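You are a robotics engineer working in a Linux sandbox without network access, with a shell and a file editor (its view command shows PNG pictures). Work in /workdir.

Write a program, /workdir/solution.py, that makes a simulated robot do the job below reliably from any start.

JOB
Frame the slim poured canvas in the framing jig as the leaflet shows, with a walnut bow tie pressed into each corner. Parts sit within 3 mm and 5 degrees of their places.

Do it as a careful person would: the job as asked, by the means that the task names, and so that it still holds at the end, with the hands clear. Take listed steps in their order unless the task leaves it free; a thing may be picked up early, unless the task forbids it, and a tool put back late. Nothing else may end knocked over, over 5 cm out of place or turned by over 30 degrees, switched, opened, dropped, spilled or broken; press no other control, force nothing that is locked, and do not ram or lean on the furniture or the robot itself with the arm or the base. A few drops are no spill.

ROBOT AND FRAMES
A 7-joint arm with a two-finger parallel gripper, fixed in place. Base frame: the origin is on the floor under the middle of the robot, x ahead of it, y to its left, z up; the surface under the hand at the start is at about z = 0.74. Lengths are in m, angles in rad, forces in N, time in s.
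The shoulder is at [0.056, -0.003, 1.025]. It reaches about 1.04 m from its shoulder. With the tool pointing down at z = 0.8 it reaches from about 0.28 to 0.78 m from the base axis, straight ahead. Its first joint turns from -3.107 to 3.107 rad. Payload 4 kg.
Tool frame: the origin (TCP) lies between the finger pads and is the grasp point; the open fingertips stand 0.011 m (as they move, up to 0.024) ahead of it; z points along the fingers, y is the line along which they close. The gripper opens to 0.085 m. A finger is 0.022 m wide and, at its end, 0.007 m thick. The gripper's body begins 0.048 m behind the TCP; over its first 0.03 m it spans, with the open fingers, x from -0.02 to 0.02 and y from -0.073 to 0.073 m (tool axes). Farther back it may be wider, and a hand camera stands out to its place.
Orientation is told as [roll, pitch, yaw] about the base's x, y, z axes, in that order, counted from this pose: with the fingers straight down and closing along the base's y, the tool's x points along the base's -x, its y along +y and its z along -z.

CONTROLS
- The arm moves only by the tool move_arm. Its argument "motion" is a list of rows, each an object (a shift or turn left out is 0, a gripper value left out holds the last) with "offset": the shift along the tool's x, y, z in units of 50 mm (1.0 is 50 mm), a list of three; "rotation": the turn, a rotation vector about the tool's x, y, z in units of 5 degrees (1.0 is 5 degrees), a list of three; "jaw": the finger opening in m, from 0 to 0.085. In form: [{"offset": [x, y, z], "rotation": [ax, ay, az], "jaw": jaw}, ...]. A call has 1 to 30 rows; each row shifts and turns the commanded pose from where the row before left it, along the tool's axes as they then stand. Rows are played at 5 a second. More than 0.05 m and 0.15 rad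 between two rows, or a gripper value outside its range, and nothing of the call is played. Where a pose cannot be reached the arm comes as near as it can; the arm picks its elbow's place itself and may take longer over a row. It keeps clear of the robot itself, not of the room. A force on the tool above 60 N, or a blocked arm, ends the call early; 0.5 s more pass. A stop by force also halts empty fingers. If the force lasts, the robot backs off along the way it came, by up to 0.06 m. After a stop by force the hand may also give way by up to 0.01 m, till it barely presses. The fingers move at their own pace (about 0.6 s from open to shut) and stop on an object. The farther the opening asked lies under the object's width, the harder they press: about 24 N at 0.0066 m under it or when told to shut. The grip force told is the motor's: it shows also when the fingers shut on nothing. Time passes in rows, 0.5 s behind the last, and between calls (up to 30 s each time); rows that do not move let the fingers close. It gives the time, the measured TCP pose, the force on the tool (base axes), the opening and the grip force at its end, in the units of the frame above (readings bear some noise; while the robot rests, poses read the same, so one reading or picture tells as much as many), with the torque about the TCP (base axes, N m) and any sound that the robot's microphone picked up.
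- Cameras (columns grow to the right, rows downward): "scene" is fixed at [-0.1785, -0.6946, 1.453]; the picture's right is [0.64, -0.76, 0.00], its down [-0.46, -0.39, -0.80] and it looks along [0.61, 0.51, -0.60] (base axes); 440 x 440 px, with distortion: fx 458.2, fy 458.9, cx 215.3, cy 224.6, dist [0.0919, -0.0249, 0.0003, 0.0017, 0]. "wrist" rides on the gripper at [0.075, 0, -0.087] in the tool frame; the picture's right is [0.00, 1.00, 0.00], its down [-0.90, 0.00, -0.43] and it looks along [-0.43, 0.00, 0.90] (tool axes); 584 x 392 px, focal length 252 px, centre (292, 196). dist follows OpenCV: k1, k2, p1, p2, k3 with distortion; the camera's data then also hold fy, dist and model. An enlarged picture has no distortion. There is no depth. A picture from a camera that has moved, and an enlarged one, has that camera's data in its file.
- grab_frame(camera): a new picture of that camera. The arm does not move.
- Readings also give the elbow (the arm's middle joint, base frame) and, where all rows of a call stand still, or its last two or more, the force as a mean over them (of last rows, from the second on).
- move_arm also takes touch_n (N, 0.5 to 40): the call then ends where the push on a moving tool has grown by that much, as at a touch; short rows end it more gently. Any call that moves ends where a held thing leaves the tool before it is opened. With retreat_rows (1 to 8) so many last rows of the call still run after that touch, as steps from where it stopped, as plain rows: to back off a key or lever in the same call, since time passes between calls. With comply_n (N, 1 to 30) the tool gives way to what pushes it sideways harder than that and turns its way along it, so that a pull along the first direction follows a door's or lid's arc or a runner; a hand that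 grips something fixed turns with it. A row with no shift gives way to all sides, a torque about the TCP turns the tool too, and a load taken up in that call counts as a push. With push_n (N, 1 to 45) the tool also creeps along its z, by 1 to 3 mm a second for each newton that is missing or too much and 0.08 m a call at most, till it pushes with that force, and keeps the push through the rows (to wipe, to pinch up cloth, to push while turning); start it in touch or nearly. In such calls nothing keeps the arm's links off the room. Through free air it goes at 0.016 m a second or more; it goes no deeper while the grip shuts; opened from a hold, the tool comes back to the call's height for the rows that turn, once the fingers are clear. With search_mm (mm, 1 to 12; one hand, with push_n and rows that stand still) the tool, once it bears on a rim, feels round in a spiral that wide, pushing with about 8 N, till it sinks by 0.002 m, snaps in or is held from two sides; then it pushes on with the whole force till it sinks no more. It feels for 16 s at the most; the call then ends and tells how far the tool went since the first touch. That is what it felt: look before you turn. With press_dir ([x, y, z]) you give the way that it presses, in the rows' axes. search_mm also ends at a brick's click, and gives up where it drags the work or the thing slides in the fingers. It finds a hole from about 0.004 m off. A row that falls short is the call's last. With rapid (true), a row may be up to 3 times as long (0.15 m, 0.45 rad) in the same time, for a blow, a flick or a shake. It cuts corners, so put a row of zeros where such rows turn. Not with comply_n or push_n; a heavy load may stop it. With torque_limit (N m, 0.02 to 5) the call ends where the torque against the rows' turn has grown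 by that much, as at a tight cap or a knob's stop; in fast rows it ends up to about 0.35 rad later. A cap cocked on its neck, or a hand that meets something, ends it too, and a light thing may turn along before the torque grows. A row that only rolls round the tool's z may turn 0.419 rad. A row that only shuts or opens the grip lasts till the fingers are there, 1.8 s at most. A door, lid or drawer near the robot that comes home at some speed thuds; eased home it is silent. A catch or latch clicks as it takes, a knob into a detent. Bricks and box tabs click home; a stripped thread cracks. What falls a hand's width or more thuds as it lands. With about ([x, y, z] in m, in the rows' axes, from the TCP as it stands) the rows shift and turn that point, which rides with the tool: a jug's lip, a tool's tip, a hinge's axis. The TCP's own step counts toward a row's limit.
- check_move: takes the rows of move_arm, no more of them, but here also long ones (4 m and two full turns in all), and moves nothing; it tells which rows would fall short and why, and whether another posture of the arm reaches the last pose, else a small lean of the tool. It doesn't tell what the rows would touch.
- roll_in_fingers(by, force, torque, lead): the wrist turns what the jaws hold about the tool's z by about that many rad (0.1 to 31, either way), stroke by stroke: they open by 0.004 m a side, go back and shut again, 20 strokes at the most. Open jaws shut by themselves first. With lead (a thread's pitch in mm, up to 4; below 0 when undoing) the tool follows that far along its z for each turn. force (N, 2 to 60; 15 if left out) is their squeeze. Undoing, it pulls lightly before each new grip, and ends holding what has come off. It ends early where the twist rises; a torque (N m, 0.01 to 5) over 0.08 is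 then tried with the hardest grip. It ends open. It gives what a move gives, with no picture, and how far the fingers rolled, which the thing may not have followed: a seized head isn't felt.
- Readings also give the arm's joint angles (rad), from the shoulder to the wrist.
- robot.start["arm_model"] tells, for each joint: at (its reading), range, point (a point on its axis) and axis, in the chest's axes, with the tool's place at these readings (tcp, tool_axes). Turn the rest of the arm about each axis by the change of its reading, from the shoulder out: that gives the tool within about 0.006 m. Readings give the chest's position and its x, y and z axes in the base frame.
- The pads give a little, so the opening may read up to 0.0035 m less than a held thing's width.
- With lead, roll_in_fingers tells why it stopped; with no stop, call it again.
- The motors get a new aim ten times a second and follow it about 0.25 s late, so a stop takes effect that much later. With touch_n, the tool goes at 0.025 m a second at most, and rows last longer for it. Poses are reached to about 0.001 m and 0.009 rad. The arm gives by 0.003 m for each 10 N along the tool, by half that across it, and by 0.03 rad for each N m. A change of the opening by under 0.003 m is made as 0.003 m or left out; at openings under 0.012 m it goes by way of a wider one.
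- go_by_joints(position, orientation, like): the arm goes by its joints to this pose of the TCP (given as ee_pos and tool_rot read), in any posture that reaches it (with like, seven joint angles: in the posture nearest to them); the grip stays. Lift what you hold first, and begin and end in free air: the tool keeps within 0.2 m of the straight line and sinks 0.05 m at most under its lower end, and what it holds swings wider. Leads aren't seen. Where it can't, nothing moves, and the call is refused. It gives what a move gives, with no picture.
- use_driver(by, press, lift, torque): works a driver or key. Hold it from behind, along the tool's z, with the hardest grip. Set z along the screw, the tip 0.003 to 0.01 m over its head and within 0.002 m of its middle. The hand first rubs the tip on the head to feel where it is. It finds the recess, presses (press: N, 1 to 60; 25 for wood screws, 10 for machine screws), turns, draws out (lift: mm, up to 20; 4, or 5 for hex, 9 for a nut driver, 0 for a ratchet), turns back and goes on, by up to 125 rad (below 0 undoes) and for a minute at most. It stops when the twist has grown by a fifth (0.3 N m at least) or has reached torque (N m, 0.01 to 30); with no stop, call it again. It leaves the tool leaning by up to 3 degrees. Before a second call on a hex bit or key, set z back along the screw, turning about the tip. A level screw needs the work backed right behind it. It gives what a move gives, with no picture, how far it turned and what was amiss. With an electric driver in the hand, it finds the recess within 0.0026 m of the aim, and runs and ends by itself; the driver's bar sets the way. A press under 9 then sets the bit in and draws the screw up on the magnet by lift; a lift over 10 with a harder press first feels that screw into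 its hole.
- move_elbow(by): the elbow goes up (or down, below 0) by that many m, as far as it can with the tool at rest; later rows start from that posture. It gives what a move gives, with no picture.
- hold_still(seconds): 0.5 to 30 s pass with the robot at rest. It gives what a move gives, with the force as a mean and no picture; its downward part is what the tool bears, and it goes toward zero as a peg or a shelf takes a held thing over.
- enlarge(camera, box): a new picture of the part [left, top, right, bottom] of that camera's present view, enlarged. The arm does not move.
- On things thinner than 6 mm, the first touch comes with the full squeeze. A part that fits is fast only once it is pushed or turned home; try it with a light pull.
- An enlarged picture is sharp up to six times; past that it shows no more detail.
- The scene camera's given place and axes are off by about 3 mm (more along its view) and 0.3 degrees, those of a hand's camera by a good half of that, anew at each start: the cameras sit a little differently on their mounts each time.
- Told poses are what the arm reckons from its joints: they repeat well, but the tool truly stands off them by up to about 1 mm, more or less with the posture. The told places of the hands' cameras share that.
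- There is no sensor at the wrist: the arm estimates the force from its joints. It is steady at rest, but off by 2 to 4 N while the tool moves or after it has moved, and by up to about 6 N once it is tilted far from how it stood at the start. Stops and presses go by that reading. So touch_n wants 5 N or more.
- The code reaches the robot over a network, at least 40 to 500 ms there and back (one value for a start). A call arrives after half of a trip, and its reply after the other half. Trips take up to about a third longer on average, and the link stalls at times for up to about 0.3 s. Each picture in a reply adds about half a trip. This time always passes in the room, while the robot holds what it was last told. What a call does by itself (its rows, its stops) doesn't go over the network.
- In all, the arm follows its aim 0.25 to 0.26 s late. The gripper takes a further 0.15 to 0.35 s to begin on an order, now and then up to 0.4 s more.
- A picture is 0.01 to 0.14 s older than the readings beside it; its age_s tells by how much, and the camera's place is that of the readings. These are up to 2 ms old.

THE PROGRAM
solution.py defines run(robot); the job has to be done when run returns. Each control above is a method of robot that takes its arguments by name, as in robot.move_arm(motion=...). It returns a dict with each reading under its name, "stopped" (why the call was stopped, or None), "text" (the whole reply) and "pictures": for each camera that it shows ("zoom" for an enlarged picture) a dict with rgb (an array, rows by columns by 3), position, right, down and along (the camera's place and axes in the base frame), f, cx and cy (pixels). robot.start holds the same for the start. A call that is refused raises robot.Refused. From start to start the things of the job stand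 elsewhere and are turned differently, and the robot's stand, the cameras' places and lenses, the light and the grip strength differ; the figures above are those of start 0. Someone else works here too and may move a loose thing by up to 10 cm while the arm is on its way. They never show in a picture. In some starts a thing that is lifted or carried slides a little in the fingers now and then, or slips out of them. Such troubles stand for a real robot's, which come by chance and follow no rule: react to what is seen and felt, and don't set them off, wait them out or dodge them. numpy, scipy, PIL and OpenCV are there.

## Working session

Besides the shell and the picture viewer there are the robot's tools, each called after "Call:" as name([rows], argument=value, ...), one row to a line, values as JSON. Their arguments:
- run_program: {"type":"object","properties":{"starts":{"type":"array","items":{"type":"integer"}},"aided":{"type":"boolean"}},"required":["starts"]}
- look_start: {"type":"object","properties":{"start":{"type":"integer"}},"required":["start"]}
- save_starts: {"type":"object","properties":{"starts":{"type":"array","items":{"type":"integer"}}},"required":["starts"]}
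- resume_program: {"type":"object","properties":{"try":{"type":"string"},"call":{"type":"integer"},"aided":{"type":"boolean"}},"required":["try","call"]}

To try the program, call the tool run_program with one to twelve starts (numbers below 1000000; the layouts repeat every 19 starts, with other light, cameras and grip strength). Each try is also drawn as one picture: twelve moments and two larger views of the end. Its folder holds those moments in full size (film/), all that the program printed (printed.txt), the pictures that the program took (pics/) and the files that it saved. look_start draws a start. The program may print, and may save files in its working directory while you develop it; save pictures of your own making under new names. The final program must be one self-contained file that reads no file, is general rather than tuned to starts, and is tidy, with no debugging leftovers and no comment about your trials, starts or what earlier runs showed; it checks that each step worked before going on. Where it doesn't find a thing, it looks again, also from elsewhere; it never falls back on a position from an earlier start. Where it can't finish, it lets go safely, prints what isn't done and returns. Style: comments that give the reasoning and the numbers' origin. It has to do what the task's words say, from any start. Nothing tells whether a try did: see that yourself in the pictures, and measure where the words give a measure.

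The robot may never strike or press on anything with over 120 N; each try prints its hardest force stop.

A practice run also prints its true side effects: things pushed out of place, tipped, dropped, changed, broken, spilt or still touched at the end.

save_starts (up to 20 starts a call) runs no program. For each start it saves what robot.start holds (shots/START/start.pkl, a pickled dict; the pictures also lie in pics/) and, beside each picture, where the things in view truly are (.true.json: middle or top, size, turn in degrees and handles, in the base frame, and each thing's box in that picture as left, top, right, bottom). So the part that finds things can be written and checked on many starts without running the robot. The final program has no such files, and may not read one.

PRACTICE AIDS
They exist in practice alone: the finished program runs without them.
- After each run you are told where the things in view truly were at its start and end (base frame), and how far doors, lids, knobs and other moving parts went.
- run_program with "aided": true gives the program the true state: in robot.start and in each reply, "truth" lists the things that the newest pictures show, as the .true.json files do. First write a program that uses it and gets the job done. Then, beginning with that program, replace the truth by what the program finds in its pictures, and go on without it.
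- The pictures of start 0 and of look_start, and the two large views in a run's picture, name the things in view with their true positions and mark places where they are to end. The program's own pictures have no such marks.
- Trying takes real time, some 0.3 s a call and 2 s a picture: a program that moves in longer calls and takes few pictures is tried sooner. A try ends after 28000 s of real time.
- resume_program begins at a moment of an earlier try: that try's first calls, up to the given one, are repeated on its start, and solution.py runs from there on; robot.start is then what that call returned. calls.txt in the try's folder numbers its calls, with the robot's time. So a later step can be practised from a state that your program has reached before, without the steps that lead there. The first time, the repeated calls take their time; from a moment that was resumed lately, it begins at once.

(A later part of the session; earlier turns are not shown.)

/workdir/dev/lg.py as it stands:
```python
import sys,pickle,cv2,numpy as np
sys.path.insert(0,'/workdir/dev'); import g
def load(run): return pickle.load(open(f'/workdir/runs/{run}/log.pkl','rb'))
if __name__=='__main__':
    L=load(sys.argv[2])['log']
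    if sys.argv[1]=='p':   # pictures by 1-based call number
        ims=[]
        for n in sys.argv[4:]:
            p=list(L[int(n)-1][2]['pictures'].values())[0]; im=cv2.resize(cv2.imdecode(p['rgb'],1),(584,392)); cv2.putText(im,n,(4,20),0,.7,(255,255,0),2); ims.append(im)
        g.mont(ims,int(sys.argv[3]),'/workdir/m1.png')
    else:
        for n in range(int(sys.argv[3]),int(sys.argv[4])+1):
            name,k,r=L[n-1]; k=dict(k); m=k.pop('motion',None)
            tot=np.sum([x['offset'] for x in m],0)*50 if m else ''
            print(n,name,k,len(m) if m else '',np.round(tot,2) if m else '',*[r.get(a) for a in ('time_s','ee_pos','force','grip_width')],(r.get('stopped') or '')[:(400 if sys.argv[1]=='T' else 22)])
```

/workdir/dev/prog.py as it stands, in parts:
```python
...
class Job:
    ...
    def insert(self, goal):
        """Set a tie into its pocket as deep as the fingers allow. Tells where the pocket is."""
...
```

```bash
cd /workdir && python dev/lg.py T 025_start19 1 12 | cut -c1-250; python - <<'EOF'
import sys; sys.path.insert(0,'dev'); import lg
D=lg.load('025_start19'); s=D['start']; print(s['ee_pos'],s['tool_rot'],s['joint angles'])
for n in range(6): 
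    r=D['log'][n][2]; print(r.get('joint angles'),r.get('tool_rot')); print(r['text'][:400])
EOF
```

```text
1 move_arm {} 3 [0. 0. 0.] 1.2 [0.4588, -0.0181, 1.027] [0.0, 0.0, 0.1] 0.0851 
2 move_arm {} 30 [  0.05  -0.   -32.45] 8.0 [0.4592, -0.0181, 1.06] [-0.4, 0.7, -1.4] 0.0851 
3 move_arm {} 20 [  0.01  -0.   -20.55] 13.1 [0.4588, -0.0183, 1.0805] [-1.1, -0.2, -1.2] 0.0851 
4 move_arm {} 30 [90.89 64.39  0.  ] 20.0 [0.3938, -0.3714, 1.0811] [1.3, 2.0, 0.2] 0.0851 
5 move_arm {} 1 [-0.  0.  0.] 21.0 [0.3935, -0.3715, 1.0813] [1.1, 1.7, 0.2] 0.0851 
6 move_elbow {'by': 0.3}   23.2 [0.3937, -0.3716, 1.0819] [-0.7, -0.5, -0.7] 0.0851 
7 grab_frame {'camera': 'wrist'}   None None None None 
8 move_arm {} 5 [130.81  -4.28   0.  ] 25.4 [0.4781, -0.2718, 1.0808] [-0.9, -1.0, -0.7] 0.0851 
9 grab_frame {'camera': 'wrist'}   None None None None 
10 move_arm {} 5 [130.81  -4.28   0.  ] 27.5 [0.5343, -0.1538, 1.0807] [-1.1, -0.2, -1.2] 0.0851 
11 grab_frame {'camera': 'wrist'}   None None None None 
12 move_arm {} 5 [130.81  -4.28   0.  ] 29.8 [0.5588, -0.0253, 1.0808] [-0.5, -0.6, -0.5] 0.0851 
[0.4588, -0.0181, 1.027] [0.0, 0.002, 0.0] [2.194, -0.88, 1.346, 1.67, 0.855, 1.681, 2.297]
[2.194, -0.88, 1.346, 1.67, 0.855, 1.681, 2.297] [0.0, 0.002, 0.0]
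time_s: 1.2
ee_pos: [0.4588, -0.0181, 1.027]
tool_rot: [0.0, 0.002, 0.0]
force: [0.0, 0.0, 0.1]
mean force: [-0.01, 0.01, 0.0]
wrist_torque: [-0.02, 0.0, -0.01]
grip_width: 0.0851
grip_force: 0.0
joint angles: [2.194, -0.88, 1.346, 1.67, 0.855, 1.681, 2.297]
elbow: [0.2548, -0.2541, 1.2979]
joints allow a turn about the tool's z of: [6.283, -1.047]
chest position: [0.0, 0.0001, 1.0248]
chest axes:
[2.419, -0.278, 2.321, 1.583, 0.206, 1.37, -0.829] [0.0, 0.0, 2.433]
time_s: 8.0
ee_pos: [0.4592, -0.0181, 1.06]
tool_rot: [0.0, 0.0, 2.433]
force: [-0.4, 0.7, -1.4]
wrist_torque: [-0.14, -0.02, -0.22]
grip_width: 0.0851
grip_force: 0.1
joint angles: [2.419, -0.278, 2.321, 1.583, 0.206, 1.37, -0.829]
elbow: [0.154, -0.0609, 1.4311]
joints allow a turn about the tool's z of: [2.443, -4.712]
chest position: [0.0, 0.0001, 1.0248]
chest axes: [[1.0, 0.0, 0.0], [0.0, 1.
[2.962, -0.208, 3.049, 1.513, 0.021, 1.421, -3.061] [-0.002, 0.0, -0.005]
time_s: 13.1
ee_pos: [0.4588, -0.0183, 1.0805]
tool_rot: [-0.002, 0.0, -0.005]
force: [-1.1, -0.2, -1.2]
wrist_torque: [0.19, -0.23, -0.27]
grip_width: 0.0851
grip_force: 0.1
joint angles: [2.962, -0.208, 3.049, 1.513, 0.021, 1.421, -3.061]
elbow: [0.148, 0.0019, 1.4371]
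joints allow a turn about the tool's z of: [0.0, -6.283]
chest position: [0.0, 0.0001, 1.0248]
chest axes: [[1.0, 0.0, 0.0], [0.
[1.669, -0.712, 1.843, 1.182, 0.686, 1.696, 1.089] [0.0, 0.002, -2.408]
time_s: 20.0
ee_pos: [0.3938, -0.3714, 1.0811]
tool_rot: [0.0, 0.002, -2.408]
force: [1.3, 2.0, 0.2]
wrist_torque: [-0.37, 0.12, -0.2]
grip_width: 0.0851
grip_force: 0.0
joint angles: [1.669, -0.712, 1.843, 1.182, 0.686, 1.696, 1.089]
elbow: [0.1001, -0.2682, 1.3471]
joints allow a turn about the tool's z of: [4.538, -2.269]
chest position: [0.0, 0.0001, 1.0248]
chest axes: [[1.0, 0.0, 0.0], [0.0,
[1.669, -0.71, 1.843, 1.182, 0.686, 1.695, 1.087] [0.002, 0.0, -2.41]
time_s: 21.0
ee_pos: [0.3935, -0.3715, 1.0813]
tool_rot: [0.002, 0.0, -2.41]
force: [1.1, 1.7, 0.2]
mean force: [1.08, 1.67, 0.18]
wrist_torque: [-0.41, 0.23, -0.21]
grip_width: 0.0851
grip_force: 0.0
joint angles: [1.669, -0.71, 1.843, 1.182, 0.686, 1.695, 1.087]
elbow: [0.0999, -0.267, 1.348]
joints allow a turn about the tool's z of: [4.538, -2.269]
chest position: [0.0, 0.0001, 1.0248]
chest a
[1.895, -0.506, 2.494, 1.173, 0.295, 1.552, 1.386] [0.002, 0.002, -2.412]
time_s: 23.2
ee_pos: [0.3937, -0.3716, 1.0819]
tool_rot: [0.002, 0.002, -2.412]
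force: [-0.7, -0.5, -0.7]
wrist_torque: [0.12, 0.03, -0.15]
grip_width: 0.0851
grip_force: 0.1
joint angles: [1.895, -0.506, 2.494, 1.173, 0.295, 1.552, 1.386]
elbow: [0.1399, -0.185, 1.395]
out of reach, approached as far as the arm can: row 1
chest position: [0.0, 0.0001, 1.0248]
chest axes: [[1.0, 0.0, 0.0], [0.0, 1
```

```bash
cd /workdir && grep -v "halves\|in jig\|laid\|settled" runs/025_start26/notes.txt | cut -c1-190 | head -130
```

```text
27 calib [0.80 -0.47 -0.01 -0.12 -0.47 -1.17] [543.32 -80.34] 89.87
27 survey 24972 c[0.738 0.219] l[0.58  0.245] b[ 0.413 -0.157] b[ 0.605 -0.396] b[ 0.672 -0.078] b[ 0.616 -0.332]
33 guess 0.48
39 examine long bar [558.00 -642.21 749.00] nothing
39 guess 0.41
45 examine long bar [536.00 -736.00 749.00] [542.11 -731.52 748.62] [-0.00 0.17 0.99] 0.88
45 MOVE long bar 1 [580.00 245.26 749.00] -> [497.32 -80.23] skew 0.00 lean 0.00 cost 0.00
48 look long bar 1.00 316 [-0.85 0.08 -0.13]
51 look long bar 1.00 240 [-0.17 -0.01 -0.05]
52 grip 31.90 [0.38 -0.54 -0.44 -0.23 -0.11 -0.13]
53 SURPRISE a part has slipped from the fingers
75 survey 27988 c[0.738 0.219] b[ 0.616 -0.332] b[ 0.413 -0.157] b[ 0.605 -0.396] b[ 0.672 -0.078]
81 guess 0.59
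87 examine long bar [578.00 243.79 749.00] [577.54 245.61 749.00] [-0.00 0.00 1.00] -91.57
87 guess 0.42
94 examine long bar [542.00 -631.79 779.00] [566.51 -640.65 743.61] [0.00 0.13 0.99] 87.29
94 MOVE long bar 1 [577.54 245.61 749.00] -> [497.32 -80.23] skew 0.00 lean 0.00 cost 0.00
96 look long bar 1.00 318 [0.34 0.01 0.00]
99 look long bar 1.00 238 [-0.41 -0.02 0.01]
100 grip 31.90 [0.43 -0.55 0.86 0.29 0.11 -0.13]
103 held 1.00 185 [0.22 0.15 0.53 -0.18 0.21 -0.19]
114 SURPRISE the hand can't get at a long bar
135 survey 23041 c[0.738 0.219] b[ 0.413 -0.157] b[ 0.616 -0.332] b[ 0.604 -0.396] b[ 0.671 -0.078]
141 guess 0.25
147 examine long bar [336.64 -72.29 761.00] nothing
147 guess 0.44
153 examine long bar [548.03 -629.37 761.00] nothing
153 guess 0.41
159 examine long bar [580.61 -648.63 749.00] [559.87 -633.35 770.43] [0.01 0.23 0.97] 87.67
159 SURPRISE the hand can't get at a long bar
180 survey 24441 c[0.741 0.212] b[ 0.671 -0.078] b[ 0.605 -0.396] b[ 0.413 -0.158] b[ 0.616 -0.332]
186 guess 0.41
192 examine long bar [580.61 -652.63 749.00] [559.83 -638.89 770.61] [0.00 0.22 0.97] 87.64
192 SURPRISE the hand can't get at a long bar
213 survey 24977 c[0.738 0.219] b[ 0.616 -0.332] b[ 0.413 -0.157] b[ 0.672 -0.078] b[ 0.605 -0.396]
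219 guess 0.39
225 examine long bar [580.61 -652.63 749.00] nothing
225 guess 0.37
231 examine long bar [572.44 -589.75 761.00] [620.85 -735.64 747.89] [-0.00 0.08 1.00] -178.98
237 SURPRISE the hand can't get at a long bar
258 survey 23064 c[0.738 0.219] b[ 0.413 -0.158] b[ 0.615 -0.332] b[ 0.604 -0.396] b[ 0.671 -0.078]
264 guess 0.44
270 examine long bar [532.00 -736.00 749.00] [538.39 -737.00 741.42] [-0.01 0.05 1.00] 0.65
276 SURPRISE the hand can't get at a long bar
297 survey 21979 c[0.742 0.211] b[ 0.413 -0.158] b[ 0.605 -0.396] b[ 0.615 -0.332] b[ 0.671 -0.079]
303 guess 0.55
309 examine long bar [534.00 -736.00 749.00] nothing
309 guess 0.50
315 examine long bar [538.00 -704.00 779.00] [557.95 -645.03 757.78] [-0.03 0.00 1.00] -92.38
315 SURPRISE the hand can't get at a long bar
336 survey 24057 c[0.738 0.219] b[ 0.617 -0.332] b[ 0.413 -0.157] b[ 0.605 -0.396] b[ 0.671 -0.078]
342 guess 0.25
348 examine long bar [342.91 -104.29 779.00] nothing
348 guess 0.13
354 examine long bar [336.64 -73.79 761.00] [376.65 154.22 759.74] [-0.01 0.09 1.00] 146.05
354 MOVE long bar 0 [376.65 154.22 759.74] -> [589.32 -80.44] skew 0.00 lean 5.25 cost 0.00
356 look long bar 0.56 309 [2.55 -5.79 0.45]
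362 examine long bar [376.65 154.22 759.74] nothing
362 SURPRISE a long bar is not where it was
383 survey 16504 c[0.744 0.206] b[ 0.605 -0.396] b[ 0.413 -0.158] b[ 0.616 -0.332] b[ 0.671 -0.078]
389 guess 0.35
395 examine long bar [345.91 -86.29 779.00] nothing
395 guess 0.28
401 examine long bar [378.13 -31.84 779.00] [376.35 164.73 749.00] [-0.00 -0.00 1.00] 146.36
407 MOVE long bar 0 [376.35 164.73 749.00] -> [589.32 -80.44] skew 0.00 lean 0.00 cost 0.00
409 look long bar 0.25 294 [-0.57 3.88 0.32]
415 examine long bar [376.35 164.73 749.00] [441.58 155.69 749.00] [0.00 0.00 1.00] 146.74
415 MOVE long bar 0 [441.58 155.69 749.00] -> [589.32 -80.44] skew 0.00 lean 0.00 cost 0.00
417 look long bar 1.00 316 [-0.11 -0.35 -0.03]
420 look long bar 0.97 246 [-0.17 -0.14 -0.02]
421 grip 31.90 [-0.20 0.53 0.56 -0.29 -0.17 0.18]
424 held 0.99 189 [-0.27 -0.20 0.77 -0.25 -0.28 -0.07]
437 SURPRISE a short bar was not found
458 survey 22375 c[0.742 0.212] b[ 0.672 -0.078] b[ 0.605 -0.396] b[ 0.413 -0.157] b[ 0.616 -0.332]
464 guess 0.40
470 examine short bar [325.00 -52.88 749.00] [320.32 -61.93 749.00] [-0.00 0.00 1.00] 74.84
470 guess 0.39
476 examine short bar [545.14 -286.13 779.00] [498.73 -325.32 749.00] [-0.00 0.00 1.00] 32.06
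482 MOVE short bar 0 [498.73 -325.32 749.00] -> [543.55 18.66] skew 0.00 lean 0.00 cost 0.00
484 look short bar 1.00 329 [0.43 0.05 0.00]
487 look short bar 1.00 324 [-0.09 0.05 0.00]
488 grip 31.90 [-0.39 -0.79 0.76 0.29 -0.17 0.15]
490 SURPRISE a part has slipped from the fingers
512 survey 22326 c[0.738 0.219] b[ 0.616 -0.332] b[ 0.413 -0.157] b[ 0.605 -0.396] b[ 0.672 -0.078]
518 guess 0.41
524 examine short bar [522.57 -276.20 749.00] [515.81 -283.71 749.00] [-0.00 0.00 1.00] 50.58
524 guess 0.33
530 examine short bar [325.00 -54.38 749.00] [320.41 -61.75 749.00] [0.00 0.00 1.00] 74.80
536 MOVE short bar 0 [515.81 -283.71 749.00] -> [543.55 18.66] skew 0.00 lean 0.00 cost 0.00
538 look short bar 1.00 331 [0.26 -0.06 -0.06]
541 look short bar 1.00 321 [-0.07 0.24 0.03]
542 grip 31.90 [0.32 0.02 0.36 -0.29 -0.11 -0.28]
545 held 0.96 153 [0.01 -0.09 0.76 -0.05 -0.14 -0.18]
553 held 0.96 152 [-0.62 -0.02 0.97 0.20 1.88 -0.05]
562 MOVE short bar None [320.41 -61.75 749.00] -> [511.31 163.46] skew 0.00 lean 15.00 cost 1.25
564 look short bar 1.00 323 [0.22 0.08 -0.01]
567 look short bar 1.00 294 [-0.15 -0.18 -0.01]
568 grip 31.90 [0.48 0.32 0.04 0.03 0.01 -0.11]
571 down [-0.61 0.51 2.10]
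573 MOVE short bar 1 [505.52 165.04 749.00] -> [543.09 -179.34] skew 0.00 lean 0.00 cost 0.00
575 look short bar 0.98 329 [-0.57 0.51 0.15]
578 look short bar 0.99 325 [-0.01 -0.02 0.03]
579 grip 31.90 [-0.52 -0.67 0.46 0.29 0.40 0.06]
582 held 0.98 157 [0.96 0.10 0.57 -0.01 0.11 -0.03]
593 MOVE bow tie 2 [616.17 -331.81 747.00] -> [589.09 -179.44] skew 0.00 lean 0.00 cost 0.00
603 look bow tie 0.94 0.62 334 [0.23 0.23 2.58]
606 look bow tie 0.98 0.55 449 [-0.06 0.00 -0.03]
607 grip 19.90 [-0.20 -0.11 0.14 0.40 -0.17 0.26]
610 held 0.93 255 [0.09 -0.96 0.67 -0.02 0.09 -0.20]
615   peck 0.20 [0.08 0.27] 0.28 [-1.10 1.00 -0.70]
621   peck 0.90 [0.15 0.48] -0.02 [-0.40 -0.40 -1.40]
624   peck -0.50 [0.36 -1.15] -6.32 [-1.40 1.00 -1.10]
628   press 25 -0.72 [-7.40 3.00 20.00]
631 MOVE bow tie 0 [413.05 -157.22 747.00] -> [589.55 18.56] skew 0.00 lean 0.00 cost 0.00
637 shift ('short bar', 0) [0.80 0.03 -0.00]
639 look short bar 0.93 276 [0.81 0.33 -0.08]
642 look short bar 0.87 262 [-0.13 -0.19 -0.01]
643 grip 31.90 [0.53 0.03 -0.64 0.29 0.29 -0.02]
654 look bow tie 0.98 0.69 337 [-0.10 -1.07 -2.77]
657 look bow tie 0.98 0.55 462 [0.44 -0.06 -0.02]
658 grip 19.90 [0.37 0.16 0.54 -0.57 0.17 0.07]
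661 held 0.83 258 [-0.16 0.49 0.42 -0.08 0.33 0.22]
665   peck 0.20 [-0.03 -0.29] -5.58 [0.30 0.50 -0.30]
669   press 25 -0.62 [-6.50 0.20 18.60]
672 MOVE bow tie 1 [605.00 -395.69 747.00] -> [497.55 18.77] skew 0.00 lean 0.00 cost 0.00
678 look bow tie 0.97 0.62 335 [0.31 -0.52 1.69]
681 look bow tie 0.99 0.44 449 [0.03 0.01 0.02]
682 grip 19.90 [0.15 0.04 0.64 0.40 0.00 0.20]
685 held 0.95 250 [0.08 -0.56 0.36 -0.22 0.16 -0.13]
690   peck 0.20 [0.21 -0.04] -5.94 [0.50 0.80 -1.50]
```

```bash
cd /workdir && ls && wc -l src/*.py
```

```text
dev
m1.png
m2.png
m3.png
m4.png
mont.py
pics
runs
shots
solution.py
src
src_v1
start0
  319 src/1_shapes.py
  481 src/2_vision.py
  158 src/3_arm.py
  182 src/4_room.py
  607 src/5_job.py
 1747 total
```

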